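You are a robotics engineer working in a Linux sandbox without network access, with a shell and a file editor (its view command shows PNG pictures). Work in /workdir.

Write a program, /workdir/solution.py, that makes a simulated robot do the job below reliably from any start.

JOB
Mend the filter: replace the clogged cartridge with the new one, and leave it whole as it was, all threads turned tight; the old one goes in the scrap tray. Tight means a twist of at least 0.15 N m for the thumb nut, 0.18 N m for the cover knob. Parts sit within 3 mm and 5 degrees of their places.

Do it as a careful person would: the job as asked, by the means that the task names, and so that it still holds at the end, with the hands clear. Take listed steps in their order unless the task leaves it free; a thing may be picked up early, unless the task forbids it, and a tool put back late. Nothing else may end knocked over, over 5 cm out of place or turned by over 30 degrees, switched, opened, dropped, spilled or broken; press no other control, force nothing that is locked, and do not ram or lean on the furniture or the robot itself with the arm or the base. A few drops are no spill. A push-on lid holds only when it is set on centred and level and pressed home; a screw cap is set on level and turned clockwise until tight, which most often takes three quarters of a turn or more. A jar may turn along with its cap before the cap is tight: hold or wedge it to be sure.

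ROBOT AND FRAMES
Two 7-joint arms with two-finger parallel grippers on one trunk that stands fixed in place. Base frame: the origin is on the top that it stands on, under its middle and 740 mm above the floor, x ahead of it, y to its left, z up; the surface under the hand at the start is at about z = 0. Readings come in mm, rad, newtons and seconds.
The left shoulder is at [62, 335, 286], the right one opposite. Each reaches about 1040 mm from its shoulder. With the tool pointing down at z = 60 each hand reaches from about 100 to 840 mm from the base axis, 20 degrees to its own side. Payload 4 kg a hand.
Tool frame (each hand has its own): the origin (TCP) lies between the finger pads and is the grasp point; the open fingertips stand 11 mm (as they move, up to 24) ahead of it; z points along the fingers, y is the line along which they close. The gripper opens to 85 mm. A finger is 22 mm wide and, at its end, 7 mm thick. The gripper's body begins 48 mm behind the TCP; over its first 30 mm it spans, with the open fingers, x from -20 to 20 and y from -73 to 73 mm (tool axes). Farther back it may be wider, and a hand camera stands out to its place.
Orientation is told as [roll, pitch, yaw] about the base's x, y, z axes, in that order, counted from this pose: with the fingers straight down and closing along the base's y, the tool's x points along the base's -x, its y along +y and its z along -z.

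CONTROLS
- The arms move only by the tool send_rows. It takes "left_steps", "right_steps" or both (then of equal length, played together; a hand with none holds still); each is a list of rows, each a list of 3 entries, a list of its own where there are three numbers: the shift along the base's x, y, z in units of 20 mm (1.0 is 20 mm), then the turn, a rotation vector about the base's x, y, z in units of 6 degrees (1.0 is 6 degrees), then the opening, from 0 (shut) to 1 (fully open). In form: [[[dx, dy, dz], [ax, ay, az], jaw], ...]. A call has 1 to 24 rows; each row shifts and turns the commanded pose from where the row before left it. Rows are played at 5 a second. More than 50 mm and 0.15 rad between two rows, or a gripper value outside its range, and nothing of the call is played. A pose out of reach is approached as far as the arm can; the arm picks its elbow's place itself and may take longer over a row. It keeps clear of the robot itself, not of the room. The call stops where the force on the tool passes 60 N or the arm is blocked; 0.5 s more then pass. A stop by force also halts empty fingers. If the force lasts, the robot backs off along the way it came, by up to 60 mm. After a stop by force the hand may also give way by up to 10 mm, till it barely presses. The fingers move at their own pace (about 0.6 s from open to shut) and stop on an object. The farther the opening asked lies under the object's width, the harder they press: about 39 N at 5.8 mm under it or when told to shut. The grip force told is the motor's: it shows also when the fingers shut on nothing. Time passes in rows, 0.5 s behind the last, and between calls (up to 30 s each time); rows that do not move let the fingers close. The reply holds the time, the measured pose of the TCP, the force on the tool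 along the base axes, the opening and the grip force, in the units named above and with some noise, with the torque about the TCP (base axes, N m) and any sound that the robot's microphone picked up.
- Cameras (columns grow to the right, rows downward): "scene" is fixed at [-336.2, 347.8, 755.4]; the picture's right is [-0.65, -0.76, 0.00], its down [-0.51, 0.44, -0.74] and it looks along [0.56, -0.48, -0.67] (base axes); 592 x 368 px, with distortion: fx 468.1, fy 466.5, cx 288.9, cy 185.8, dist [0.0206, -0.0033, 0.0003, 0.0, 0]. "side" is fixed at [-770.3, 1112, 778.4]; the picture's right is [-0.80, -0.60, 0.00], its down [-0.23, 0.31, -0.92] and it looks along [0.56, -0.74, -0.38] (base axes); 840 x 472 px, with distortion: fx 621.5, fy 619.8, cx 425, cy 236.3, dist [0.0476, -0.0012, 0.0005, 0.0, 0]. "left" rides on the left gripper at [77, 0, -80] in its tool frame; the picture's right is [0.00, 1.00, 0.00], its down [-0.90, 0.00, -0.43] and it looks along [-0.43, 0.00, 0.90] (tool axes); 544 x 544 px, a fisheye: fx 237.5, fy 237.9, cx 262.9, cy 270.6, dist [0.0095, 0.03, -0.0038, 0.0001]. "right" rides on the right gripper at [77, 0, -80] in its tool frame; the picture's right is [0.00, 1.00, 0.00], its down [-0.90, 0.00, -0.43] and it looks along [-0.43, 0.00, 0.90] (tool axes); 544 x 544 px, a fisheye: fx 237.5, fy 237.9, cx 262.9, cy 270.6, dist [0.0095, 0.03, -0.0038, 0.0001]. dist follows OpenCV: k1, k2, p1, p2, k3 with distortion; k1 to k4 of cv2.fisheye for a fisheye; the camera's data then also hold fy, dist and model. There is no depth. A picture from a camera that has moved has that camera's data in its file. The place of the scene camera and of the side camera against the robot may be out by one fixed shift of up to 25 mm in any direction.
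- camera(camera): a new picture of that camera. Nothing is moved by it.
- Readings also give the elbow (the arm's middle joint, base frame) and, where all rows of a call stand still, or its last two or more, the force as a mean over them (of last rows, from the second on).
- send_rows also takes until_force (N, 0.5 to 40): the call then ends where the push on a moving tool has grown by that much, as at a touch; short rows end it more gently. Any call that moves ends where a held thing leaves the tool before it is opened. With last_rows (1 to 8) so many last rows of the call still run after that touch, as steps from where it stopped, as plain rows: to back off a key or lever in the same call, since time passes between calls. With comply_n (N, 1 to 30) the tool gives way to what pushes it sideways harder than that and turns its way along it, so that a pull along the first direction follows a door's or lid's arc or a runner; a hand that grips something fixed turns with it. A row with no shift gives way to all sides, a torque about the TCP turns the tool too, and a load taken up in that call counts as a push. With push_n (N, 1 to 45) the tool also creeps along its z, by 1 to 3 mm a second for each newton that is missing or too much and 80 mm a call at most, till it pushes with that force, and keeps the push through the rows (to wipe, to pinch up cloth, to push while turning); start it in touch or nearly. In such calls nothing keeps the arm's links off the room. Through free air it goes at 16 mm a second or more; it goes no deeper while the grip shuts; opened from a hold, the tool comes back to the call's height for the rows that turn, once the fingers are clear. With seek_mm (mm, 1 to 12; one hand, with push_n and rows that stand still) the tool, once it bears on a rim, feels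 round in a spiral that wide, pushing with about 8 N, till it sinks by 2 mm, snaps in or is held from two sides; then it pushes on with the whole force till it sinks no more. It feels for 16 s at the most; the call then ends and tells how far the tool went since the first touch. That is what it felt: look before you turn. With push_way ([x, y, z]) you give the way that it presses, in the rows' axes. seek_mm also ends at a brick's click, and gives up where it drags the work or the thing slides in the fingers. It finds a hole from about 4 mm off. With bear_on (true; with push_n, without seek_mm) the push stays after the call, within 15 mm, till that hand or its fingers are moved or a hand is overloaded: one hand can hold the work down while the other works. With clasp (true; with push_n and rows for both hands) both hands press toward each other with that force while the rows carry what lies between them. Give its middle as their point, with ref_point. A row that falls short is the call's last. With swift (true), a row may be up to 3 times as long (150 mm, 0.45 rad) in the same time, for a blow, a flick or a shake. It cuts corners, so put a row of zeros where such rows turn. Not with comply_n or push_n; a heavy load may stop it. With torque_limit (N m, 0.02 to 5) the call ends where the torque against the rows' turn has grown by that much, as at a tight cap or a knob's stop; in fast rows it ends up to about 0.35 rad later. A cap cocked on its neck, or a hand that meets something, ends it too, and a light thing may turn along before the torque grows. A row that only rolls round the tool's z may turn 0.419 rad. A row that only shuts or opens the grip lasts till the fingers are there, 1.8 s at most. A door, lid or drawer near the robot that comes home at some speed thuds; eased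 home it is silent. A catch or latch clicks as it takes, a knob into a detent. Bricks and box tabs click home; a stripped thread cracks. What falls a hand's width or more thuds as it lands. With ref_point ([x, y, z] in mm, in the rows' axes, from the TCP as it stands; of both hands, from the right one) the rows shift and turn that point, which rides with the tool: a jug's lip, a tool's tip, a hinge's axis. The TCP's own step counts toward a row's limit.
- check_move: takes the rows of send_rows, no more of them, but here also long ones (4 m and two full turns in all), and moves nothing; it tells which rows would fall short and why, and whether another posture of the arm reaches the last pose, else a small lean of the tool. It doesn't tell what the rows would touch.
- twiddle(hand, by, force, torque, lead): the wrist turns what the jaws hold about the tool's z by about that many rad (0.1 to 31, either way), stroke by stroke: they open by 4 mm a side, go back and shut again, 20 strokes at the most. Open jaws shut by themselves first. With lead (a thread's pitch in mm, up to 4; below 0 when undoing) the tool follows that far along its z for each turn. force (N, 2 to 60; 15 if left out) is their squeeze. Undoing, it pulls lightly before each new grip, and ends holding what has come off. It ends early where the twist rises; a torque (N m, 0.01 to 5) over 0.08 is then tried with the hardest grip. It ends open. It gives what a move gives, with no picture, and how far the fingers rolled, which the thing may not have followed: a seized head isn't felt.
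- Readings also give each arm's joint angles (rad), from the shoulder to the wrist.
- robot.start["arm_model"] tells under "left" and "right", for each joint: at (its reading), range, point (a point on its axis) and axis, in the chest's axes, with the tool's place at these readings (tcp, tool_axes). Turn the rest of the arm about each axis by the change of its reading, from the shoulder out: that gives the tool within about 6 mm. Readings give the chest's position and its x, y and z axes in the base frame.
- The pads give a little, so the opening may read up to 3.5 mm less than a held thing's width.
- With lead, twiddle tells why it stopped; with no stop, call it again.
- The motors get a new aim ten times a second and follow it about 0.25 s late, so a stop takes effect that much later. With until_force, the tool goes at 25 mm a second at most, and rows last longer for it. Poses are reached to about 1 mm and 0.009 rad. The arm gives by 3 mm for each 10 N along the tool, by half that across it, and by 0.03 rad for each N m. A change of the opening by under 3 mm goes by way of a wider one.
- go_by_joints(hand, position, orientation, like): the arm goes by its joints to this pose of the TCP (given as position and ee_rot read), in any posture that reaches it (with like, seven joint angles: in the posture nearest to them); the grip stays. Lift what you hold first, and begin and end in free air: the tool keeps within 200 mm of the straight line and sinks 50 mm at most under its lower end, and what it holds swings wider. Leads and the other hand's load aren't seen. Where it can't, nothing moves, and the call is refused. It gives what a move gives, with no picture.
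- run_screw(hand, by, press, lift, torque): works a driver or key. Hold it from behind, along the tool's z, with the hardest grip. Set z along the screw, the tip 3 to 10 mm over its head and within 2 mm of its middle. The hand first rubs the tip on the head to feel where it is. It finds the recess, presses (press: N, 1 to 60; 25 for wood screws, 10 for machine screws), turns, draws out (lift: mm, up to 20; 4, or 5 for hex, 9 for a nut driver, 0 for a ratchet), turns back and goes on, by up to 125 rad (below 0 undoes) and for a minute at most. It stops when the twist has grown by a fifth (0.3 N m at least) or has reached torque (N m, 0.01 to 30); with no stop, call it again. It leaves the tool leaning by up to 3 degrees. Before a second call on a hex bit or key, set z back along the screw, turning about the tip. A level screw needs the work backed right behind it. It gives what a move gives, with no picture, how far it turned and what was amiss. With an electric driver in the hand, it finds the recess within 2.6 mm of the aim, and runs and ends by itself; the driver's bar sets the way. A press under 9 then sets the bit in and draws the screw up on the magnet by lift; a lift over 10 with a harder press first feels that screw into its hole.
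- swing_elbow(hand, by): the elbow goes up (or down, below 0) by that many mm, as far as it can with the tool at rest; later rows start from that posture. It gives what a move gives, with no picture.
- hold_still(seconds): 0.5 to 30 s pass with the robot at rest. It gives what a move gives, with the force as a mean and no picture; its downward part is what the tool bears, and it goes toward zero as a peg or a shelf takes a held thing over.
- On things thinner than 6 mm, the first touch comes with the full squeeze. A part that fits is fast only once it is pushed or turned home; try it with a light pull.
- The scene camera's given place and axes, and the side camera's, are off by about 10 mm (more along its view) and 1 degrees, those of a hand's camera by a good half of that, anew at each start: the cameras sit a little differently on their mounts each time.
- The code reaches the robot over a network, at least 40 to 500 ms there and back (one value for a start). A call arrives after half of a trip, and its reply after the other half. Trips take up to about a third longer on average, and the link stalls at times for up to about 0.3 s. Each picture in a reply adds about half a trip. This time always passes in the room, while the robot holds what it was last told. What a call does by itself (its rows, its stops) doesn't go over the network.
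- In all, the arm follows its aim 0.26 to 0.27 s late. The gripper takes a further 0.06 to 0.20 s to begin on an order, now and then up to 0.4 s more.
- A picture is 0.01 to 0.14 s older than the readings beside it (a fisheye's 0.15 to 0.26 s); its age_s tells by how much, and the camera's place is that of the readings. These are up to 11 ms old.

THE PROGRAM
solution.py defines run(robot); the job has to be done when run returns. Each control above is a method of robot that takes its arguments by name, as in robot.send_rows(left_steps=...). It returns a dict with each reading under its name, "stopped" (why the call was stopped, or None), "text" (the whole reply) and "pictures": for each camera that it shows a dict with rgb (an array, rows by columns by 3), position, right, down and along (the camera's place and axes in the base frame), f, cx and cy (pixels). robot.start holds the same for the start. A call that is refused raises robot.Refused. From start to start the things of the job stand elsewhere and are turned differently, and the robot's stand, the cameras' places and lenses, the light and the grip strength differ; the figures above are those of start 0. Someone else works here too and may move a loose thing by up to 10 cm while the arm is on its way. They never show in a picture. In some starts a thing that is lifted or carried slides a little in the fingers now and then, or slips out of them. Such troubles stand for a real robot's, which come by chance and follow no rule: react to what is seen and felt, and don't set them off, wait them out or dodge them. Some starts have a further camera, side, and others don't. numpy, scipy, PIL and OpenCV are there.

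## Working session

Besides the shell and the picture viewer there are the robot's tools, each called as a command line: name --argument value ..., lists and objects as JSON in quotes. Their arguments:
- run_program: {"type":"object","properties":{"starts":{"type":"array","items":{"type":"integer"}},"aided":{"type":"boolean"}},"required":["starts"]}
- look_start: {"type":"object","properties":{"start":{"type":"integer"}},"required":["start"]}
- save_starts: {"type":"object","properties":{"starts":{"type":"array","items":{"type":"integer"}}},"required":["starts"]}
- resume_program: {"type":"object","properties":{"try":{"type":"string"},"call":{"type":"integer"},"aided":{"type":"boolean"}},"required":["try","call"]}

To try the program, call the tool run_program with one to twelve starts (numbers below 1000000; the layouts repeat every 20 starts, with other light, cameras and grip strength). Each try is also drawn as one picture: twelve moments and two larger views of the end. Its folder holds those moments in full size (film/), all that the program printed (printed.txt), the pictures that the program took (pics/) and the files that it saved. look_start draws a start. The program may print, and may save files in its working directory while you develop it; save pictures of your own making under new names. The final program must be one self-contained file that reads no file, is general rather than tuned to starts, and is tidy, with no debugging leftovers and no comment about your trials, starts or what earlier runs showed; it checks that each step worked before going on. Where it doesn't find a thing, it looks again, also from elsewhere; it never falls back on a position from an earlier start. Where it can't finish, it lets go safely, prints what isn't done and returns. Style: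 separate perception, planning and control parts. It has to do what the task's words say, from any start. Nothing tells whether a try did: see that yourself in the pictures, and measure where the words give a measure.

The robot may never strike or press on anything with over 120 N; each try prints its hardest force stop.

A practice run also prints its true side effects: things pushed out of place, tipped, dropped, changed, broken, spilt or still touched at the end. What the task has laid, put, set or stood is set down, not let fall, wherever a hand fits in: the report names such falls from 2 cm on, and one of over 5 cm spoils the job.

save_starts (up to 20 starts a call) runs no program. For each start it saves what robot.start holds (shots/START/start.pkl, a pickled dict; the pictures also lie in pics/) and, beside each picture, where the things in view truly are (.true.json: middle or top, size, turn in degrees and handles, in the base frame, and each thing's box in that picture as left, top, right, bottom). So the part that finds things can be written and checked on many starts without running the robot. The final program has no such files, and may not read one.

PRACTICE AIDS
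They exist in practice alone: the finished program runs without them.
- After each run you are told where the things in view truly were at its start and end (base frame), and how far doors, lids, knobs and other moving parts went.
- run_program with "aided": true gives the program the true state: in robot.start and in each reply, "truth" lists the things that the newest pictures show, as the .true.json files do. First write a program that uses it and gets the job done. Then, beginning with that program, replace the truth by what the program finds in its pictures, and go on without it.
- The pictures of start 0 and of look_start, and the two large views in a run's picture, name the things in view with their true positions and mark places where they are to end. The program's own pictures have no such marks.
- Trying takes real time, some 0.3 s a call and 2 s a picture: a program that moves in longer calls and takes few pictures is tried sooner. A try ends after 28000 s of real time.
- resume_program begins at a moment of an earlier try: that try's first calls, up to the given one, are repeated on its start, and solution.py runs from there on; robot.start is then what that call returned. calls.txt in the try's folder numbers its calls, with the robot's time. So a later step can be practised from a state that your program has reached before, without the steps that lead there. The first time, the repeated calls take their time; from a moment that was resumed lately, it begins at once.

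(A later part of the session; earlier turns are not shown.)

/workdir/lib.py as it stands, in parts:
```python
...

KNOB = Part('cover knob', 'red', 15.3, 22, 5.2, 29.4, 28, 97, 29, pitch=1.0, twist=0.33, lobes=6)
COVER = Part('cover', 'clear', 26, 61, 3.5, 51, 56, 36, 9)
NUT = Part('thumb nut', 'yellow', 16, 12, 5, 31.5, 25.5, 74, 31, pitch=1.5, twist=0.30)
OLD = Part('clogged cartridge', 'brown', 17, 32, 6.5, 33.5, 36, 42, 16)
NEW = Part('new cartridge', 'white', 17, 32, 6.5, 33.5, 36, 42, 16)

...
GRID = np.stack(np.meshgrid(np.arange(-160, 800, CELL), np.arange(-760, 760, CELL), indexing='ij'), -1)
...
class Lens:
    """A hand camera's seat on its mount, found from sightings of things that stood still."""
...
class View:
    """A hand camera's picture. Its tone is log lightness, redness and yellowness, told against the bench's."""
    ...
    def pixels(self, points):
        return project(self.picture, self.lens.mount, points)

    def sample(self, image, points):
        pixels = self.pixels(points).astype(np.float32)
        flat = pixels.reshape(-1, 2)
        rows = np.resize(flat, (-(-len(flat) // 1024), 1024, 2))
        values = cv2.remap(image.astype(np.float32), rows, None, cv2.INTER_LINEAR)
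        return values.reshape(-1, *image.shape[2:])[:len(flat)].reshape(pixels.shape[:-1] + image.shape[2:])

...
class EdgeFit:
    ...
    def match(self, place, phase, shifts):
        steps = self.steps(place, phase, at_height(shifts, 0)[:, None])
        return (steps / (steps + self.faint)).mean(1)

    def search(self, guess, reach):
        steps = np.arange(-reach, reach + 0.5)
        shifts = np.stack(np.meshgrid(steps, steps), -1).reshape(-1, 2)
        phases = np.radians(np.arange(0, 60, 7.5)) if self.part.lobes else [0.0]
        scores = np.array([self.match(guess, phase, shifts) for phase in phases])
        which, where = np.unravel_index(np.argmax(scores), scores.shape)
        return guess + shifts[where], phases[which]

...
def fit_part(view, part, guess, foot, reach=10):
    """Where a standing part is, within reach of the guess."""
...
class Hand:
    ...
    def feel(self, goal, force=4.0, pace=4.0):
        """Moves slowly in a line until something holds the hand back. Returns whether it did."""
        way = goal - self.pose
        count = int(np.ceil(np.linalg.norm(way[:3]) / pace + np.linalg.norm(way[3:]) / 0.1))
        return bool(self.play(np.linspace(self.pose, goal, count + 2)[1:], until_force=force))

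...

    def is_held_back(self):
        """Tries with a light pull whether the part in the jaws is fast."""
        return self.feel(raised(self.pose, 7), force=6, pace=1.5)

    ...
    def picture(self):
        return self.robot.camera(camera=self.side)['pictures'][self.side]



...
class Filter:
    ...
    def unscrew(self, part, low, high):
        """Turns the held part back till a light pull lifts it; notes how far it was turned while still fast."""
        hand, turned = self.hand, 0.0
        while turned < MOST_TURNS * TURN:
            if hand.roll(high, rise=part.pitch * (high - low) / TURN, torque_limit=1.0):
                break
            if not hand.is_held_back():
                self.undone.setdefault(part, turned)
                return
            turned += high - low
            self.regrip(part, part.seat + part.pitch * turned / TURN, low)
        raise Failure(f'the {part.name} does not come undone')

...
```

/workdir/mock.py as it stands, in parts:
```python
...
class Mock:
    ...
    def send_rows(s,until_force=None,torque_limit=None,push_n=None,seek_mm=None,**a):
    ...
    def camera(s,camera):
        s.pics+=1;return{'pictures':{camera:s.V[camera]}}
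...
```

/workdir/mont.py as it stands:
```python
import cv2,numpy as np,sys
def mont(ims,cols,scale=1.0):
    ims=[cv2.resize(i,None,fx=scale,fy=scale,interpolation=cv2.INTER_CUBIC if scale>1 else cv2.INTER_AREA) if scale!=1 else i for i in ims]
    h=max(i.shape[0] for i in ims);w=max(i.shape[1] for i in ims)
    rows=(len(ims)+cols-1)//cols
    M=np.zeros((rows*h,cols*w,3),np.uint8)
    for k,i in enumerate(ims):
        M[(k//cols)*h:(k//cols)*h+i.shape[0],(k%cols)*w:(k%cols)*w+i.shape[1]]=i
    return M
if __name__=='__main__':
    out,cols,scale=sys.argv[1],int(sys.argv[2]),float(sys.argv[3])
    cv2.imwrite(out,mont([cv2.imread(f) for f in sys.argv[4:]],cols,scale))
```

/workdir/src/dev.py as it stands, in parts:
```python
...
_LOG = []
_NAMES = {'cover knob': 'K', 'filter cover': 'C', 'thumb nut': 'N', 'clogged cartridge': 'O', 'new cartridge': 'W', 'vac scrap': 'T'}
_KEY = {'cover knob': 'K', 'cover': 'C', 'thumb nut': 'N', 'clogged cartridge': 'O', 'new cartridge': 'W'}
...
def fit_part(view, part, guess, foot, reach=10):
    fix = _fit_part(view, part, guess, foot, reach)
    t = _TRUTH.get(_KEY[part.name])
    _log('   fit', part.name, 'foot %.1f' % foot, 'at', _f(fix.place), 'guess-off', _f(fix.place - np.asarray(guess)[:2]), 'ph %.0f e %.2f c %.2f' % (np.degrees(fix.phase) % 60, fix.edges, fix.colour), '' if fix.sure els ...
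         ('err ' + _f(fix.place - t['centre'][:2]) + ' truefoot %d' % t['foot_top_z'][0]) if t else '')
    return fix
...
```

```bash
cd /workdir && cat > lv.py <<'E'
"""lv.py run_start [from to] [mode]: compact log. mode s=summary (default), a=all"""
import sys,re,glob
f=glob.glob(f'/workdir/runs/{sys.argv[1]}*/log.txt')[0]
a,b=(int(sys.argv[2]),int(sys.argv[3])) if len(sys.argv)>3 else (0,10**6)
mode=sys.argv[4] if len(sys.argv)>4 else 's'
n=0;study=False
for l in open(f):
    l=l.rstrip()
    m=re.match(r'  (\d+) ',l)
    if m:n=int(m.group(1))
    if not a<=n<=b:continue
    if l.startswith('# ') and not l.startswith('#  '):study=l.startswith('# study_knob') and '->' not in l
    if mode=='s':
        if study or l.startswith(('#  stud','# plan_s')) or (m and ' PIC ' in l) or ('is_held_back' in l and 'STOP' in l):continue
        if m and not re.search('STOP|NO|REFU|\||sound|thud',l):continue
    l=re.sub(r'STOP row (\d+) \(\w+ hand\): (the )?(\w+ \w+).*?( \| |$)',r'STOP\1 \3 ',l)
    if 'q' not in mode:l=re.sub(r' q [-\d.,]+','',l)
    l=re.sub(r' r [-\d.]+,[-\d.]+,',' y',l) if 'r' not in mode else l
    l=l.replace('until_force','uf').replace('torque_limit','tl').replace('clogged cartridge','OLD').replace('new cartridge','NEW').replace('cover knob','KNOB').replace('thumb nut','NUT').replace('guess-off','d').replace('truefoot','tf').replace(' ph 0','')
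    print(l.strip()[:190])
E
python3 lv.py 016_start40 268 700; echo; python3 lv.py 016_start41
```

```text
fit OLD foot 0.0 at 279.1,24.5 d -0.3,0.9 e 0.79 c 1.00  err 0.1,0.5 tf 0
fit OLD foot 0.0 at 279.3,24.6 d 0.2,0.1 ph 60 e 0.78 c 1.00  err 0.3,0.6 tf 0
# pick -> True
# put_in_tray right 0.0
# locate_tray right
#  tray Tray(centre=array([133.79, 161.52]), heading=np.float64(1.9513026580749109))
288 t510 R feel<lower 11 uf=4.0 p 134.9,161.1,40.1 y-2.717 F 0.6,-0.3,0.8 Tz 0.02 w 33.1 STOP9 force on
fit OLD foot 4.0 at 134.7,161.6 d 0.9,0.1 e 0.84 c 1.00  err -0.3,0.6 tf 4
# put_in_tray -> True
# fetch NEW
# pick left NEW
fit NEW foot 0.0 at 152.0,-200.4 d -4.0,-12.4 ph 60 e 0.76 c 1.00  err -0.0,-0.4 tf 0
fit NEW foot 0.0 at 151.8,-200.4 d -0.2,-0.0 ph 60 e 0.75 c 1.00  err -0.2,-0.4 tf 0
# pick -> True
# put_on NEW
fit NEW foot 135.1 at 187.9,-70.2 d -0.8,-1.0 ph 60 e 0.68 c 0.78  err -1.1,-1.2 tf 135
# slide_on NEW 42
315 t556 L feel<slide_on 19 uf=4.0 p 190.8,-71.2,78.2 y1.887 F -0.4,0.0,-0.6 Tz 0.04 w 33.0 STOP19 force on
fit NEW foot 42.0 at 190.0,-70.8 d 0.5,-1.1 e 0.76 c 0.98  err -1.0,0.2 tf 42
# fetch NUT
# pick left NUT
fit NUT foot 0.0 at 257.7,-179.3 d 0.3,-0.5 ph 60 e 0.81 c 1.00  err -0.3,-0.3 tf 0
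fit NUT foot 0.0 at 257.7,-179.0 d -0.0,0.3 ph 60 e 0.81 c 1.00  err -0.3,-0.0 tf 0
# pick -> True
# put_on NUT
fit NUT foot 135.5 at 188.0,-69.9 d -0.5,-0.2 e 0.77 c 0.96  err -0.0,-0.9 tf 135
# slide_on NUT 83.45
341 t587 L feel<slide_on 22 uf=4.0 p 190.4,-69.6,109.1 y-2.298 F -0.2,-0.2,-0.4 Tz 0.05 w 30.8 STOP20 force on
# screw_down NUT -3.351967253288401 0.8368229514979895 {'turned': np.float64(4.1887902047863905)}
397 t710 L roll<screw_down 24 tl=0.12 p 189.6,-70.2,100.4 y-2.318 F 1.6,-0.7,0.4 Tz -0.02 w 30.5 STOP3 torque grew
# tighten NUT
# tighten -> True
fit NUT foot 74.0 at 189.8,-71.2 d 0.4,-1.5 ph 60 e 0.76 c 0.90  err -0.2,-1.2 tf 74
# fetch cover
# pick left cover
fit cover foot 0.0 at 321.3,-71.0 d -0.4,-0.9 e 0.52 c 1.00  err 0.3,-2.0 tf 0
fit cover foot 0.0 at 321.6,-70.2 d 0.4,0.9 ph 60 e 0.49 c 1.00  err 0.6,-1.2 tf 0
# pick -> True
# put_on cover
fit cover foot 134.6 at 185.1,-70.1 d -2.2,0.0 ph 60 e 0.67 c 0.54  err -1.9,-2.1 tf 134
# slide_on cover 36
453 t779 L feel<slide_on 22 uf=4.0 p 190.8,-71.0,93.2 y1.883 F -1.8,-2.6,1.1 Tz -0.01 w 52.0 STOP21 force on
fit cover foot 36.0 at 191.4,-71.0 d 2.0,-1.3 e 0.69 c 0.61  err 1.4,-2.0 tf 36
# fetch KNOB
# pick left KNOB
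fit KNOB foot 0.0 at 201.9,61.0 d 0.2,-0.4 ph 59 e 0.83 c 1.00  err -0.1,0.0 tf 0
fit KNOB foot 0.0 at 201.9,61.2 d -0.1,0.2 ph 58 e 0.82 c 1.00  err -0.1,0.2 tf 0
# pick -> True
# put_on KNOB
fit KNOB foot 136.1 at 189.8,-69.5 d -0.3,0.0 ph 47 e 0.44 c 1.00 UNSURE err -0.2,-0.5 tf 136
# slide_on KNOB 103.3
478 t808 L feel<slide_on 12 uf=4.0 p 189.9,-69.9,131.4 y-2.314 F -0.6,0.9,1.0 Tz 0.0 w 29.8 STOP10 force on
# screw_down KNOB -3.351967253288401 0.8368229514979895 {'turned': np.float64(4.1887902047863905)}
# tighten KNOB
# tighten -> False
593 t996 L roll<screw_down 24 tl=0.12 p 190.3,-69.8,124.4 y-1.874 F 2.2,0.7,-0.3 Tz -0.33 w 29.4 STOP3 torque grew
# tighten KNOB
# tighten -> True
fit KNOB foot 97.0 at 189.5,-69.9 d 0.1,-0.2 ph 10 e 0.74 c 1.00  err -0.5,0.1 tf 97

# survey
# study_knob -> 0.1360675248972132
# study_knob -> 0.11660803447971788
# take_off KNOB
fit KNOB foot 97.0 at 297.3,240.6 d -0.0,-0.1 ph 14 e 0.72 c 1.00  err 0.3,0.6 tf 97
# put_down right
148 t280 R feel<lower 11 uf=4.0 p 208.2,148.4,27.9 y-2.878 F -0.2,0.6,1.0 Tz 0.02 w 29.6 STOP10 force on
fit KNOB foot 0.0 at 209.4,149.0 d 1.4,1.0 ph 16 e 0.83 c 1.00  err 0.4,0.0 tf 0
# take_off cover
fit cover foot 36.0 at 298.8,242.3 d 1.4,1.6 e 0.78 c 0.22 UNSURE err 1.8,2.3 tf 36
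# put_down right
167 t314 R feel<lower 11 uf=4.0 p 287.2,115.9,56.1 y-2.044 F 0.1,-0.2,1.1 Tz -0.03 w 52.3 STOP10 force on
fit cover foot 0.0 at 288.4,117.2 d 0.4,1.2 e 0.57 c 0.05 UNSURE err 1.4,1.2 tf 0
Traceback (most recent call last):
File "solution.py", line 1244, in run
_run(r)
~~~~^^^
File "solution.py", line 1165, in run
crew.put_down(crew.worker)
~~~~~~~~~~~~~^^^^^^^^^^^^^
File "solution.py", line 1224, in wrap
r = f(self, *a, **k)
File "solution.py", line 954, in put_down
raise Lost(part)
<run_path>.Lost: the cover is not where it should be
/workdir/lv.py:15: SyntaxWarning: invalid escape sequence '\|'
  if m and not re.search('STOP|NO|REFU|\||sound|thud',l):continue
/workdir/lv.py:15: SyntaxWarning: invalid escape sequence '\|'
  if m and not re.search('STOP|NO|REFU|\||sound|thud',l):continue
```

```bash
cd /workdir && sed -i "s/re.search('STOP/re.search(r'STOP/" lv.py; python3 lv.py 016_start40 384 430 a | cut -c1-120; echo ...; python3 lv.py 016_start40 522 604 a | cut -c1-120 | grep -v 'twisting'
```

```text
384 t682 L set_jaws<release 1 p 189.5,-69.6,100.2 y-0.215 F 0.6,-0.1,-0.2 Tz 0.0 w 48.0
385 t686 L roll<regrip 12 p 189.3,-70.7,99.8 y-2.304 F 0.4,0.0,0.0 Tz 0.02 w 48.0
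386 t687 L regrip<screw_down 2 p 190.1,-70.0,99.9 y-2.305 F 0.1,0.2,0.0 Tz 0.01 w 48.0
387 t688 L true_up<regrip 2 p 189.2,-69.0,99.9 y-2.305 F 0.3,0.2,0.6 Tz 0.01 w 48.0
388 t690 L set_jaws<grip 1 p 190.2,-69.8,100.0 y-2.305 F 1.1,-1.1,0.1 Tz 0.03 w 30.6
389 t692 L roll<screw_down 6 tl=0.2 p 190.0,-70.2,99.6 y2.306 F 2.6,-2.3,-0.1 Tz 0.04 w 30.6
390 t697 L roll<screw_down 24 tl=0.12 p 189.8,-70.0,99.0 y0.700 F 1.5,-3.2,0.4 Tz 0.0 w 30.6
391 t700 L roll<screw_down 13 tl=0.12 p 189.6,-69.9,98.8 y-0.206 F 2.0,-3.6,0.5 Tz 0.07 w 30.6
392 t702 L set_jaws<release 1 p 189.3,-69.5,99.8 y-0.208 F 0.6,-0.5,-0.7 Tz -0.01 w 47.6
393 t706 L roll<regrip 12 p 189.0,-70.1,99.5 y-2.303 F 0.5,0.3,0.2 Tz -0.03 w 47.6
394 t707 L regrip<screw_down 2 p 189.1,-69.7,97.9 y-2.307 F 0.0,0.5,0.4 Tz 0.0 w 47.6
395 t708 L true_up<regrip 2 p 189.6,-69.4,99.8 y-2.302 F 0.4,-0.1,0.5 Tz 0.0 w 47.6
396 t709 L set_jaws<grip 1 p 189.6,-70.3,100.4 y-2.302 F 0.7,-1.2,0.2 Tz -0.01 w 30.5
397 t710 L roll<screw_down 24 tl=0.12 p 189.6,-70.2,100.4 y-2.318 F 1.6,-0.7,0.4 Tz -0.02 w 30.5 STOP3 torque grew
# tighten NUT
398 t711 L roll<tighten 2 p 189.6,-70.2,100.4 y-2.342 F -0.4,0.6,1.6 Tz 0.13 w 30.5
399 t712 L twisting<tighten  seconds=0.5 p 189.6,-70.2,100.4 y-2.344 F -0.0,0.3,0.6 Tz 0.03 w 30.5
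400 t713 L twisting<tighten  seconds=0.5 p 189.6,-70.2,100.4 y-2.346 F -0.0,0.1,0.7 Tz 0.06 w 30.5
401 t714 L roll<tighten 2 p 189.6,-70.2,100.4 y-2.370 F -0.5,0.0,0.2 Tz 0.1 w 30.5
402 t715 L twisting<tighten  seconds=0.5 p 189.6,-70.2,100.4 y-2.374 F -0.1,0.3,0.6 Tz 0.0 w 30.5
403 t716 L twisting<tighten  seconds=0.5 p 189.6,-70.2,100.4 y-2.374 F -0.4,0.1,0.6 Tz 0.05 w 30.5
404 t718 L roll<tighten 2 p 189.6,-70.2,100.4 y-2.398 F -2.9,-0.4,0.4 Tz 0.22 w 30.5
405 t719 L twisting<tighten  seconds=0.5 p 189.7,-70.2,100.4 y-2.402 F -2.4,-2.1,0.5 Tz 0.04 w 30.5
406 t720 L twisting<tighten  seconds=0.5 p 189.7,-70.2,100.4 y-2.403 F -1.9,-1.7,-0.2 Tz 0.08 w 30.5
407 t721 L roll<tighten 2 p 189.7,-70.2,100.4 y-2.428 F -0.6,-0.3,-0.3 Tz 0.22 w 30.5
408 t722 L twisting<tighten  seconds=0.5 p 189.7,-70.2,100.4 y-2.431 F -0.6,-0.4,0.8 Tz 0.1 w 30.5
409 t723 L twisting<tighten  seconds=0.5 p 189.7,-70.2,100.4 y-2.433 F -0.7,-0.3,0.4 Tz 0.08 w 30.5
410 t724 L roll<tighten 2 p 189.7,-70.2,100.4 y-2.461 F 0.3,-1.2,0.6 Tz 0.3 w 30.5
411 t725 L twisting<tighten  seconds=0.5 p 189.7,-70.2,100.4 y-2.464 F 0.2,0.1,0.9 Tz 0.03 w 30.5
412 t726 L twisting<tighten  seconds=0.5 p 189.7,-70.2,100.4 y-2.466 F 0.1,0.2,0.7 Tz 0.05 w 30.5
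413 t727 L roll<tighten 2 p 189.7,-70.2,100.4 y-2.487 F -0.1,-0.5,1.3 Tz 0.37 w 30.5
414 t728 L twisting<tighten  seconds=0.5 p 189.7,-70.2,100.4 y-2.493 F 0.2,-0.2,0.8 Tz 0.22 w 30.5
415 t729 L twisting<tighten  seconds=0.5 p 189.7,-70.2,100.4 y-2.494 F 0.3,-0.1,0.8 Tz -0.03 w 30.5
416 t730 L roll<tighten 2 p 189.7,-70.2,100.4 y-2.518 F -1.2,-0.1,0.7 Tz 0.42 w 30.5
417 t732 L twisting<tighten  seconds=0.5 p 189.7,-70.2,100.4 y-2.524 F -0.4,-0.4,0.7 Tz 0.14 w 30.5
418 t733 L twisting<tighten  seconds=0.5 p 189.7,-70.2,100.4 y-2.526 F -0.0,-0.5,0.8 Tz 0.08 w 30.5
419 t734 L roll<tighten 2 p 189.7,-70.2,100.4 y-2.542 F -0.8,-0.6,1.2 Tz 0.45 w 31.3
420 t735 L twisting<tighten  seconds=0.5 p 189.7,-70.2,100.3 y-2.550 F -0.3,-0.4,0.9 Tz 0.06 w 31.3
421 t736 L twisting<tighten  seconds=0.5 p 189.7,-70.2,100.3 y-2.552 F 0.0,-0.5,0.9 Tz 0.12 w 31.3
422 t737 L roll<tighten 2 p 189.7,-70.2,100.3 y-2.575 F 1.0,0.6,-0.6 Tz 0.33 w 31.3
423 t738 L twisting<tighten  seconds=0.5 p 189.7,-70.2,100.3 y-2.582 F -0.2,-0.2,1.0 Tz 0.06 w 31.3
424 t739 L twisting<tighten  seconds=0.5 p 189.7,-70.2,100.3 y-2.583 F 0.1,-0.2,0.8 Tz 0.2 w 31.3
425 t740 L roll<tighten 2 p 189.7,-70.2,100.3 y-2.604 F -0.1,-0.6,-0.6 Tz 0.43 w 31.3
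426 t741 L twisting<tighten  seconds=0.5 p 189.7,-70.2,100.2 y-2.613 F -0.2,-0.1,0.9 Tz 0.2 w 31.3
427 t742 L twisting<tighten  seconds=0.5 p 189.7,-70.2,100.2 y-2.615 F 0.2,-0.3,0.6 Tz 0.29 w 31.3
# tighten -> True
428 t743 L set_jaws<release 1 p 189.7,-70.2,100.2 y-2.615 F -0.1,-0.1,0.1 Tz 0.01 w 47.1
429 t744 L move<put_on 2 p 188.8,-70.8,165.3 y-2.614 F 0.6,1.2,-0.4 Tz -0.02 w 47.1
430 t746 L roll<put_on 6 p 190.6,-69.5,163.7 y1.881 F -0.6,-0.7,0.5 Tz 0.0 w 47.1
...
522 t907 L roll<regrip 12 p 189.9,-70.0,125.1 y-2.307 F -0.6,0.3,0.3 Tz -0.02 w 45.9
523 t908 L regrip<screw_down 2 p 189.7,-69.8,125.6 y-2.309 F 0.1,0.1,-0.1 Tz 0.02 w 45.9
524 t910 L set_jaws<grip 1 p 189.9,-69.9,125.7 y-2.309 F 0.5,-0.7,-0.1 Tz -0.01 w 29.0
525 t912 L roll<screw_down 6 tl=0.2 p 189.9,-69.7,125.4 y2.300 F 2.3,-1.7,2.0 Tz 0.01 w 29.0
526 t917 L roll<screw_down 24 tl=0.12 p 190.1,-69.7,125.2 y0.700 F 4.7,0.2,2.5 Tz 0.05 w 29.0
527 t920 L roll<screw_down 13 tl=0.12 p 190.0,-70.0,124.8 y-0.218 F 2.8,-2.6,0.0 Tz 0.14 w 29.0
# tighten KNOB
528 t921 L roll<tighten 2 p 189.9,-70.0,124.8 y-0.239 F 3.7,-4.8,0.1 Tz 0.1 w 29.0
531 t925 L roll<tighten 2 p 189.9,-70.0,124.8 y-0.271 F 3.2,-2.6,2.2 Tz 0.11 w 29.0
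534 t928 L roll<tighten 2 p 189.8,-70.0,124.8 y-0.302 F 1.4,-2.0,0.0 Tz 0.11 w 29.0
537 t931 L roll<tighten 2 p 189.8,-70.0,124.8 y-0.332 F 2.3,-4.5,0.1 Tz 0.12 w 29.0
540 t934 L roll<tighten 2 p 189.8,-70.0,124.8 y-0.360 F 2.4,-3.2,1.2 Tz 0.1 w 29.0
543 t938 L roll<tighten 2 p 189.8,-70.0,124.8 y-0.389 F 3.3,-2.4,2.2 Tz 0.14 w 29.0
546 t941 L roll<tighten 2 p 189.8,-70.0,124.8 y-0.419 F 2.7,-3.3,1.5 Tz 0.0 w 29.0
549 t944 L roll<tighten 2 p 189.8,-70.0,124.8 y-0.447 F 2.8,-1.0,4.0 Tz 0.21 w 29.0
552 t947 L roll<tighten 2 p 189.8,-70.0,124.7 y-0.477 F 2.7,-1.0,3.9 Tz 0.26 w 29.0
555 t950 L roll<tighten 2 p 189.7,-70.0,124.6 y-0.506 F 2.8,-2.2,2.1 Tz 0.24 w 29.0
558 t954 L roll<tighten 2 p 189.7,-70.0,124.5 y-0.541 F 1.9,-3.2,0.0 Tz 0.07 w 29.0
561 t957 L roll<tighten 2 p 189.6,-69.9,124.3 y-0.567 F 1.0,-2.0,0.2 Tz 0.25 w 29.0
564 t960 L roll<tighten 2 p 189.7,-69.7,124.4 y-0.592 F 1.2,-1.0,1.8 Tz 0.32 w 29.0
567 t963 L roll<tighten 2 p 189.7,-69.7,124.3 y-0.628 F 1.3,-1.1,1.0 Tz 0.35 w 29.6
570 t966 L roll<tighten 2 p 189.6,-69.6,124.1 y-0.655 F 1.7,-2.1,0.9 Tz 0.22 w 29.4
573 t970 L roll<tighten 2 p 189.5,-69.5,123.9 y-0.681 F 2.0,-3.5,0.1 Tz 0.11 w 29.6
576 t973 L roll<tighten 2 p 189.6,-69.5,123.6 y-0.712 F 1.2,-3.6,-1.0 Tz 0.42 w 29.6
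579 t976 L roll<tighten 2 p 189.6,-69.5,123.8 y-0.743 F -2.2,-1.6,0.2 Tz 0.2 w 29.6
582 t979 L roll<tighten 2 p 189.6,-69.5,124.0 y-0.776 F 0.1,-0.7,-0.2 Tz 0.49 w 29.6
585 t982 L roll<tighten 2 p 189.7,-69.5,123.9 y-0.803 F 0.6,-0.3,0.4 Tz 0.41 w 29.6
# tighten -> False
588 t986 L set_jaws<release 1 p 189.4,-69.6,124.6 y-0.815 F -0.1,-0.1,-0.2 Tz -0.02 w 45.3
589 t991 L roll<regrip 15 p 188.8,-69.2,124.5 y-1.855 F 0.1,0.1,-0.7 Tz 0.02 w 45.0
590 t992 L regrip<screw_down 2 p 189.0,-69.1,124.4 y-1.860 F -0.5,-0.8,-0.7 Tz 0.05 w 45.0
591 t993 L true_up<regrip 2 p 189.9,-69.5,124.3 y-1.860 F 0.3,0.3,0.1 Tz 0.0 w 45.5
592 t994 L set_jaws<grip 1 p 190.3,-69.6,124.4 y-1.857 F 0.9,-0.1,0.7 Tz 0.28 w 29.6
593 t996 L roll<screw_down 24 tl=0.12 p 190.3,-69.8,124.4 y-1.874 F 2.2,0.7,-0.3 Tz -0.33 w 29.4 STOP3 torque grew
# tighten KNOB
594 t997 L roll<tighten 2 p 190.3,-69.8,124.3 y-1.874 F 1.4,-0.6,0.3 Tz 0.44 w 29.4
597 t1000 L roll<tighten 2 p 190.3,-69.8,124.2 y-1.904 F -1.6,0.7,1.9 Tz 0.55 w 29.7
600 t1003 L roll<tighten 2 p 190.3,-69.9,124.2 y-1.932 F -0.5,-1.8,0.3 Tz 0.35 w 29.7
# tighten -> True
603 t1006 L set_jaws<release 1 p 190.3,-69.9,124.1 y-1.949 F 0.1,0.1,0.1 Tz 0.03 w 45.5
604 t1007 L move<put_on 1 p 190.0,-69.8,164.2 y-1.950 F 0.9,-0.4,-0.4 Tz 0.0 w 45.5
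```

```bash
cd /workdir && cat > vv.py <<'E'
"""helpers to load dev pictures"""
import pickle,glob,numpy as np,cv2
from lib import *
from mont import mont
FRONT=GRID[(GRID[...,0]>60)&(GRID[...,0]<400)&(abs(GRID[...,1])<350)][::7]
TN={KNOB:'cover knob',COVER:'filter cover',NUT:'thumb nut',OLD:'clogged cartridge',NEW:'new cartridge'}
def pics(run): return sorted(int(f[-7:-4]) for f in glob.glob(f'/workdir/runs/{run}/p[0-9][0-9][0-9].pkl'))
def pic(run,n): return pickle.load(open(f'/workdir/runs/{run}/p{n:03d}.pkl','rb'))
def view(run,n,mount=None):
    P=pic(run,n);l=Lens();l.mount=np.array(P['mount'] if mount is None else mount);return View(P,l,FRONT)
def true(P,part): return next((t for t in P['truth'] or [] if t['name']==TN[part]),None)
def crop(v,p3,half=60,scale=3,im=None):
    u=v.pixels(np.array(p3,float));im=v.picture['rgb'][...,::-1] if im is None else im
    M=np.array([[scale,0,scale*(half-u[0])],[0,scale,scale*(half-u[1])]],float)
    return cv2.warpAffine(np.ascontiguousarray(im),M,(2*half*scale,2*half*scale),flags=cv2.INTER_CUBIC)
if __name__=='__main__':
    import sys
    ims=[]
    for n in sys.argv[2:]:
        im=pic(sys.argv[1],int(n))['rgb'][...,::-1].copy();cv2.putText(im,n,(4,20),0,0.7,(0,255,255),2);ims.append(im)
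    cv2.imwrite('/workdir/v/a.png',mont(ims,min(3,len(ims))))
E
python3 - <<'E'
from vv import *
ims=[]
for run,ns in (('016_start40',(144,160,436,439,449,458)),('016_start41',[n for n in pics('016_start41') if n>150][:4])):
    for n in ns:
        v=view(run,n);t=true(v.picture,COVER)
        ims.append(crop(v,t['centre'],65,2 ));print(run,n,t['centre'])
cv2.imwrite('v/a.png',mont(ims,5,1.3))
E
```

```text
016_start40 144 [190.0, -70.0, 67.0]
016_start40 160 [321.0, -69.0, 31.0]
016_start40 436 [321.0, -69.0, 31.0]
016_start40 439 [321.0, -69.0, 31.0]
016_start40 449 [187.0, -68.0, 164.0]
016_start40 458 [190.0, -69.0, 67.0]
016_start41 151 [297.0, 240.0, 67.0]
016_start41 154 [297.0, 240.0, 67.0]
016_start41 165 [287.0, 115.0, 119.0]
016_start41 170 [287.0, 116.0, 31.0]
```

View /workdir/v/a.png

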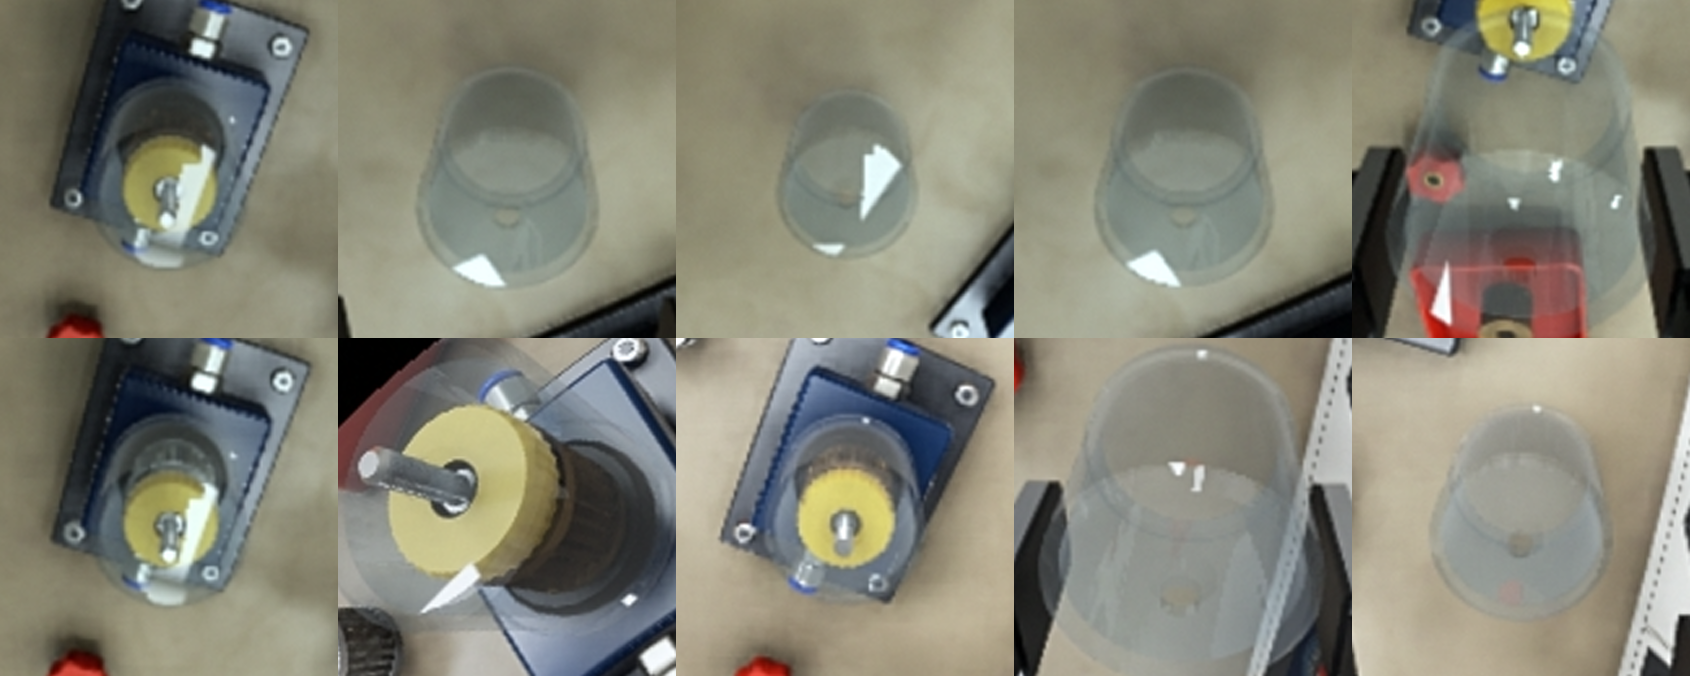

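```bash
cd /workdir && python3 - <<'E'
from vv import *
ims=[]
for run,n in (('016_start41',170),('016_start40',160)):
    v=view(run,n)
    ims+=[v.picture['rgb'][...,::-1],np.clip(128+v.tone*[100,600,600],0,255).astype(np.uint8),(np.dstack([v.colours['bench'],v.colours['clear'],v.colours['plain']])*200).astype(np.uint8)]
    t=true(v.picture,COVER);print(fit_part(v,COVER,t['centre'],0), v.sample(v.tone,np.array([[t['centre'][0]+15,t['centre'][1],61.]])))
cv2.imwrite('v/a.png',mont(ims,3))
E
```

```text
Fix(place=array([288.42136104, 117.17536343]), phase=np.float64(3.5952158261733675e-15), edges=0.56744654993956, colour=0.9959247708320618) [[-0.05781198 -0.08281504 -0.12297209]]
Fix(place=array([321.61712497, -70.14479083]), phase=np.float64(7.008430774295224e-16), edges=0.48449827190342787, colour=1.0) [[-0.00576592 -0.05698884 -0.06966837]]
```

View /workdir/v/a.png

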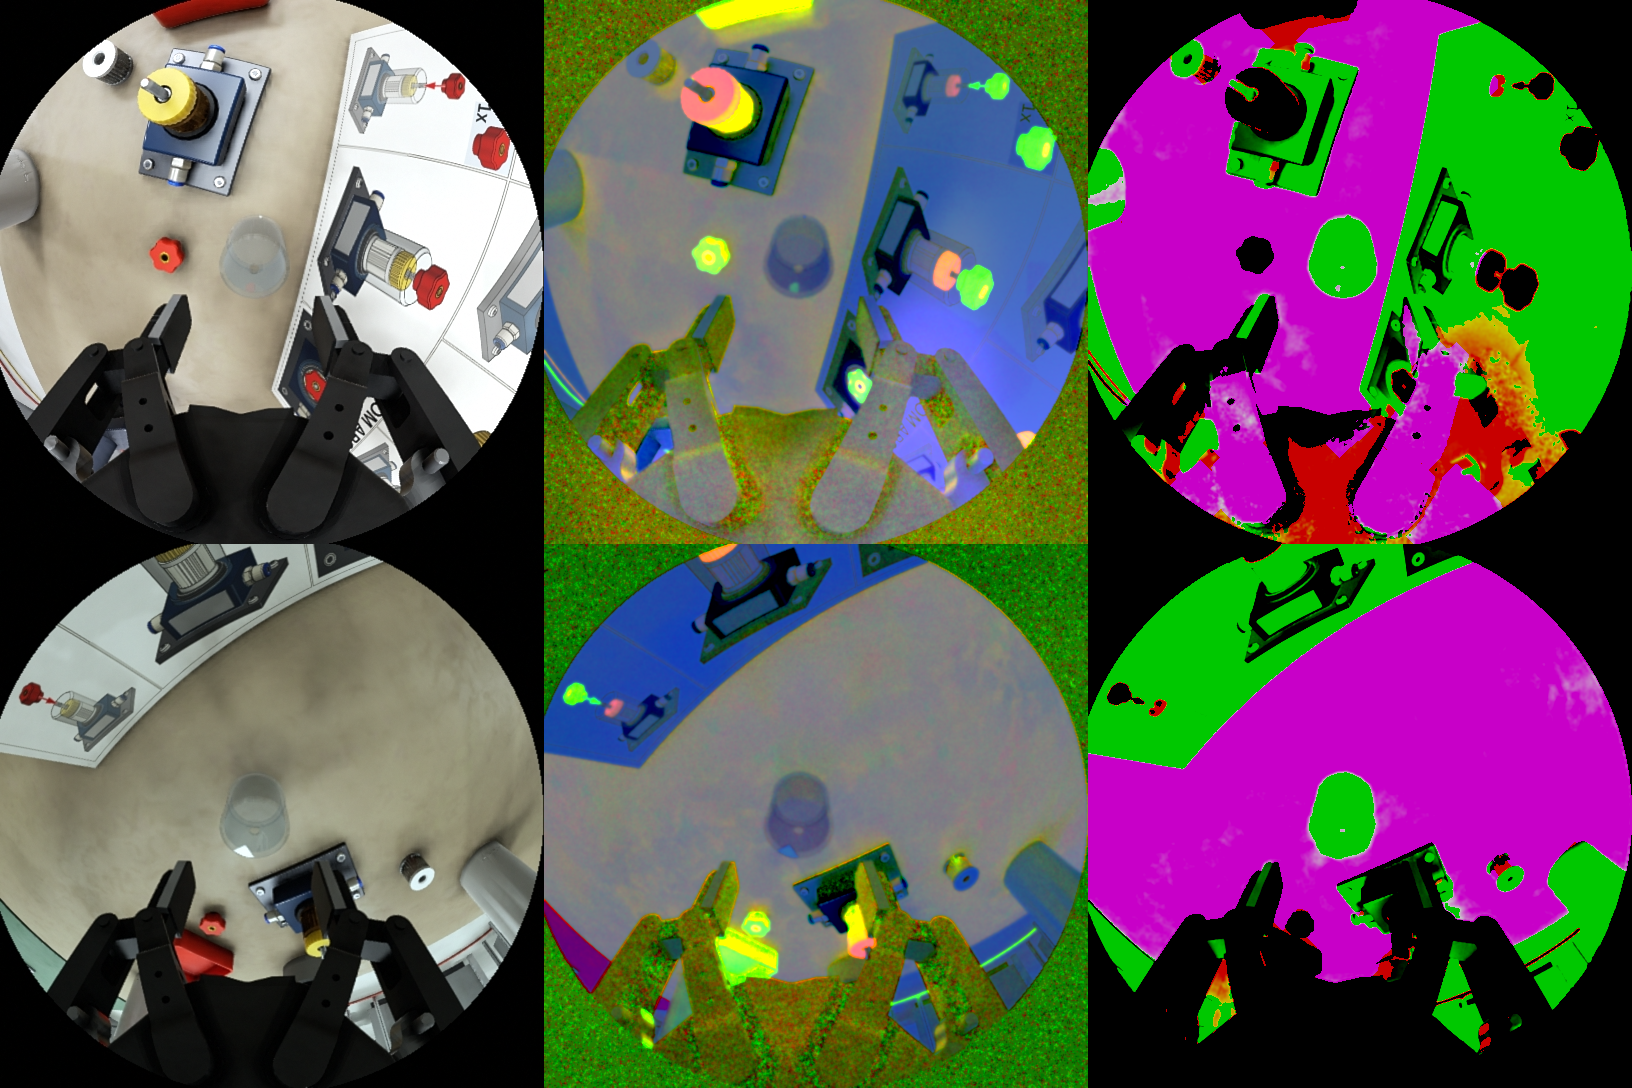

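```bash
cd /workdir && python3 lv.py 016_start40 60 68 a; python3 lv.py 016_start40 166 173 a; sed -n '62,67p;168,172p' runs/016_start40/calls.txt | cut -c1-150; cat > exp_strip.py <<'E'
import numpy as np
def run(robot):
    def turn(a,rate,**k):
        n=int(round(abs(a)/rate));r=robot.send_rows(left_steps=[[[0,0,0],[0,0,-a/n/np.radians(6)],0]]*n,**k)
        print('%.2f'%a,k,'yaw',r['left_ee_rot'][2],'Tz',r['left_torque'][2],'w',r['left_width'],(r['stopped'] or '')[:40],[l for l in r['text'].split('\n') if not l.startswith(('left','right','chest','clock','stopped'))])
        return r
    def tr():
        print('   ',[(t['name'][-4:],t['yaw'],t['foot_top_z'][0]) for t in robot.camera(camera='left')['truth'] if t['name'] in('cover knob','thumb nut')])
    tr()
    for lim in (0.2,0.3,0.35,0.35,0.45,0.55,0.7,0.9,1.2):
        turn(0.72,0.03,torque_limit=lim);tr()
    for lim in (0.2,0.3,0.45,0.7):
        turn(-0.72,0.03,torque_limit=lim);tr()
E
cp exp_strip.py solution.py
```

```text
61 t88 L roll<take_off 6 p 190.2,-70.1,162.9 y-0.026 F 0.2,-0.9,0.0 Tz -0.02 w 53.2
62 t89 L move<close_on 1 p 190.4,-69.3,169.4 y-0.024 F 0.2,-0.1,-0.2 Tz 0.03 w 53.2
63 t92 L feel<close_on 13 uf=4.0 p 189.5,-68.8,124.4 y-0.024 F 0.2,-0.9,-0.3 Tz 0.01 w 53.2
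64 t94 L true_up<close_on 2 p 190.5,-69.9,124.9 y-0.024 F -0.1,-0.4,-0.2 Tz -0.05 w 53.2
65 t95 L set_jaws<grip 1 p 190.5,-70.0,124.9 y-0.024 F -0.0,-0.4,0.2 Tz -0.02 w 29.5
66 t99 L roll<unscrew 12 tl=1.0 p 189.7,-70.2,125.4 y-2.112 F -2.7,3.5,-0.2 Tz -0.03 w 29.5
67 t100 L feel<is_held_back 6 uf=6 p 189.7,-70.2,125.4 y-2.107 F -1.2,2.4,1.0 Tz 0.0 w 29.5 STOP4 force on
68 t101 L set_jaws<release 1 p 189.8,-70.3,125.6 y-2.115 F -0.6,1.0,-1.0 Tz 0.0 w 45.2
167 t284 L roll<take_off 7 p 190.2,-69.5,160.5 y-0.209 F -0.1,0.5,0.0 Tz -0.02 w 55.3
168 t285 L move<close_on 1 p 190.2,-69.9,144.3 y-0.208 F 0.1,1.0,0.3 Tz 0.01 w 55.3
169 t288 L feel<close_on 13 uf=4.0 p 189.2,-69.0,98.4 y-0.208 F 0.1,-0.1,-0.9 Tz -0.03 w 55.3
170 t289 L true_up<close_on 2 p 190.3,-70.2,99.9 y-0.216 F 0.0,0.3,0.5 Tz 0.01 w 55.3
171 t291 L set_jaws<grip 1 p 190.3,-70.1,100.0 y-0.216 F -0.1,-0.0,0.4 Tz -0.02 w 31.2
172 t295 L roll<unscrew 12 tl=1.0 p 189.9,-70.2,101.1 y-2.307 F 1.1,1.0,0.1 Tz 0.0 w 31.2
173 t296 L feel<is_held_back 6 uf=6 p 189.9,-70.2,101.2 y-2.307 F 1.5,-0.4,-0.3 Tz 0.02 w 31.2 STOP3 force on
62 89.3 s send_rows
63 92.5 s send_rows
64 93.5 s send_rows
65 94.8 s send_rows
66 98.7 s send_rows
67 100.1 s send_rows
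168 285.0 s send_rows
169 288.2 s send_rows
170 289.2 s send_rows
171 290.9 s send_rows
172 294.9 s send_rows
```

resume_program --try "016_start40" --call 65 --aided true

```text
start 40: the program ran to its end; ended at 131 s after 27 calls; force stops 0; side effects: vac knob is still touched; picture: runs/017_start40/film.png
truly, at the start (base frame, mm): new cartridge middle [152.0, -200.0, 16.0], turned -1.0 degrees; filter cover middle [190.0, -70.0, 67.0], turned -90.0 degrees; thumb nut middle [190.0, -70.0, 80.0], turned -90.0 degrees; cover knob middle [190.0, -70.0, 108.0], turned -90.0 degrees; clogged cartridge middle [190.0, -70.0, 58.0], turned -90.0 degrees; vac scrap top [134.0, 162.0, 4.0], turned -69.0 degrees; filter leaflet middle [554.0, -140.0, 133.0], turned -83.0 degrees; thread sealant tin middle [605.0, 390.0, 38.0], turned -76.0 degrees
truly, at the end (base frame, mm): new cartridge middle [152.0, -200.0, 16.0], turned -1.0 degrees; filter cover middle [190.0, -70.0, 66.0], turned -90.0 degrees; thumb nut middle [190.0, -70.0, 80.0], turned -90.0 degrees; cover knob middle [190.0, -70.0, 108.0], turned -140.0 degrees; clogged cartridge middle [190.0, -70.0, 58.0], turned -90.0 degrees; vac scrap top [134.0, 162.0, 4.0], turned -69.0 degrees; scrap tray middle [134.0, 162.0, 18.0], turned -69.0 degrees; filter leaflet middle [554.0, -140.0, 133.0], turned -83.0 degrees
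    [(' nut', -90.0, 74.0), ('knob', -90.0, 97.0)]
0.72 {'torque_limit': 0.2} yaw -0.168 Tz 0.05 w 29.6 stopped in row 7 (left hand): the torque []
    [(' nut', -90.0, 74.0), ('knob', -99.0, 97.0)]
0.72 {'torque_limit': 0.3} yaw -0.255 Tz -0.18 w 29.6 stopped in row 4 (left hand): the torque []
    [(' nut', -90.0, 74.0), ('knob', -104.0, 97.0)]
0.72 {'torque_limit': 0.35} yaw -0.592 Tz -0.17 w 29.6 stopped in row 13 (left hand): the torqu []
    [(' nut', -90.0, 74.0), ('knob', -123.0, 97.0)]
0.72 {'torque_limit': 0.35} yaw -0.597 Tz -0.28 w 29.6 stopped in row 2 (left hand): the torque []
    [(' nut', -90.0, 74.0), ('knob', -123.0, 97.0)]
0.72 {'torque_limit': 0.45} yaw -0.609 Tz -0.21 w 29.2 stopped in row 3 (left hand): the torque []
    [(' nut', -90.0, 74.0), ('knob', -125.0, 97.0)]
0.72 {'torque_limit': 0.55} yaw -0.623 Tz -0.27 w 29.2 stopped in row 3 (left hand): the torque []
    [(' nut', -90.0, 74.0), ('knob', -125.0, 97.0)]
0.72 {'torque_limit': 0.7} yaw -0.651 Tz -0.26 w 29.2 stopped in row 3 (left hand): the torque []
    [(' nut', -90.0, 74.0), ('knob', -127.0, 97.0)]
0.72 {'torque_limit': 0.9} yaw -1.355 Tz 0.24 w 34.2  []
    [(' nut', -90.0, 74.0), ('knob', -136.0, 97.0)]
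0.72 {'torque_limit': 1.2} yaw -2.061 Tz 0.73 w 31.3  []
    [(' nut', -90.0, 74.0), ('knob', -141.0, 97.0)]
-0.72 {'torque_limit': 0.2} yaw -1.944 Tz 0.63 w 29.3 stopped in row 6 (left hand): the torque []
    [(' nut', -90.0, 74.0), ('knob', -141.0, 97.0)]
-0.72 {'torque_limit': 0.3} yaw -1.937 Tz -0.15 w 29.3 stopped in row 3 (left hand): the torque []
    [(' nut', -90.0, 74.0), ('knob', -141.0, 97.0)]
-0.72 {'torque_limit': 0.45} yaw -1.925 Tz 0.35 w 29.8 stopped in row 3 (left hand): the torque []
    [(' nut', -90.0, 74.0), ('knob', -141.0, 97.0)]
-0.72 {'torque_limit': 0.7} yaw -1.908 Tz 0.21 w 29.8 stopped in row 3 (left hand): the torque []
    [(' nut', -90.0, 74.0), ('knob', -140.0, 97.0)]
```

resume_program --try "016_start40" --call 171 --aided true

```text
start 40: the program ran to its end; ended at 333 s after 27 calls; force stops 0; side effects: vac nut is still touched; picture: runs/018_start40/film.png
truly, at the start (base frame, mm): new cartridge middle [152.0, -200.0, 16.0], turned -1.0 degrees; filter cover middle [190.0, -70.0, 67.0], turned -90.0 degrees; thumb nut middle [190.0, -70.0, 80.0], turned -90.0 degrees; cover knob middle [190.0, -70.0, 108.0], turned -90.0 degrees; clogged cartridge middle [190.0, -70.0, 58.0], turned -90.0 degrees; vac scrap top [134.0, 162.0, 4.0], turned -69.0 degrees; filter leaflet middle [554.0, -140.0, 133.0], turned -83.0 degrees; thread sealant tin middle [605.0, 390.0, 38.0], turned -76.0 degrees
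truly, at the end (base frame, mm): new cartridge middle [152.0, -200.0, 16.0], turned -1.0 degrees; filter cover middle [320.0, -69.0, 31.0], turned -46.0 degrees; thumb nut middle [190.0, -70.0, 80.0], turned -84.0 degrees; cover knob middle [202.0, 61.0, 11.0], turned 28.0 degrees; clogged cartridge middle [190.0, -70.0, 58.0], turned -90.0 degrees; vac scrap top [134.0, 162.0, 4.0], turned -69.0 degrees; scrap tray middle [134.0, 162.0, 18.0], turned -69.0 degrees; filter leaflet middle [554.0, -140.0, 133.0], turned -83.0 degrees
    [(' nut', -90.0, 74.0), ('knob', 28.0, 0.0)]
0.72 {'torque_limit': 0.2} yaw -0.234 Tz -0.23 w 31.2 stopped in row 2 (left hand): the torque []
    [(' nut', -90.0, 74.0), ('knob', 28.0, 0.0)]
0.72 {'torque_limit': 0.3} yaw -0.293 Tz -0.15 w 30.8 stopped in row 3 (left hand): the torque []
    [(' nut', -93.0, 74.0), ('knob', 28.0, 0.0)]
0.72 {'torque_limit': 0.35} yaw -0.337 Tz -0.29 w 30.8 stopped in row 3 (left hand): the torque []
    [(' nut', -94.0, 74.0), ('knob', 28.0, 0.0)]
0.72 {'torque_limit': 0.35} yaw -0.359 Tz -0.23 w 30.8 stopped in row 3 (left hand): the torque []
    [(' nut', -95.0, 74.0), ('knob', 28.0, 0.0)]
0.72 {'torque_limit': 0.45} yaw -0.408 Tz -0.09 w 31.0 stopped in row 3 (left hand): the torque []
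    [(' nut', -97.0, 74.0), ('knob', 28.0, 0.0)]
0.72 {'torque_limit': 0.55} yaw -0.478 Tz 0.04 w 31.0 stopped in row 4 (left hand): the torque []
    [(' nut', -100.0, 74.0), ('knob', 28.0, 0.0)]
0.72 {'torque_limit': 0.7} yaw -1.178 Tz 0.28 w 32.0  []
    [(' nut', -102.0, 74.0), ('knob', 28.0, 0.0)]
0.72 {'torque_limit': 0.9} yaw -1.907 Tz 0.17 w 31.5  []
    [(' nut', -102.0, 74.0), ('knob', 28.0, 0.0)]
0.72 {'torque_limit': 1.2} yaw -2.44 Tz 0.17 w 32.0  []
    [(' nut', -102.0, 74.0), ('knob', 28.0, 0.0)]
-0.72 {'torque_limit': 0.2} yaw -2.431 Tz 0.18 w 32.0 stopped in row 2 (left hand): the torque []
    [(' nut', -102.0, 74.0), ('knob', 28.0, 0.0)]
-0.72 {'torque_limit': 0.3} yaw -2.421 Tz 0.19 w 32.0 stopped in row 2 (left hand): the torque []
    [(' nut', -102.0, 74.0), ('knob', 28.0, 0.0)]
-0.72 {'torque_limit': 0.45} yaw -2.395 Tz 0.26 w 32.0 stopped in row 3 (left hand): the torque []
    [(' nut', -102.0, 74.0), ('knob', 28.0, 0.0)]
-0.72 {'torque_limit': 0.7} yaw -1.681 Tz -0.1 w 31.1  []
    [(' nut', -84.0, 74.0), ('knob', 28.0, 0.0)]
```

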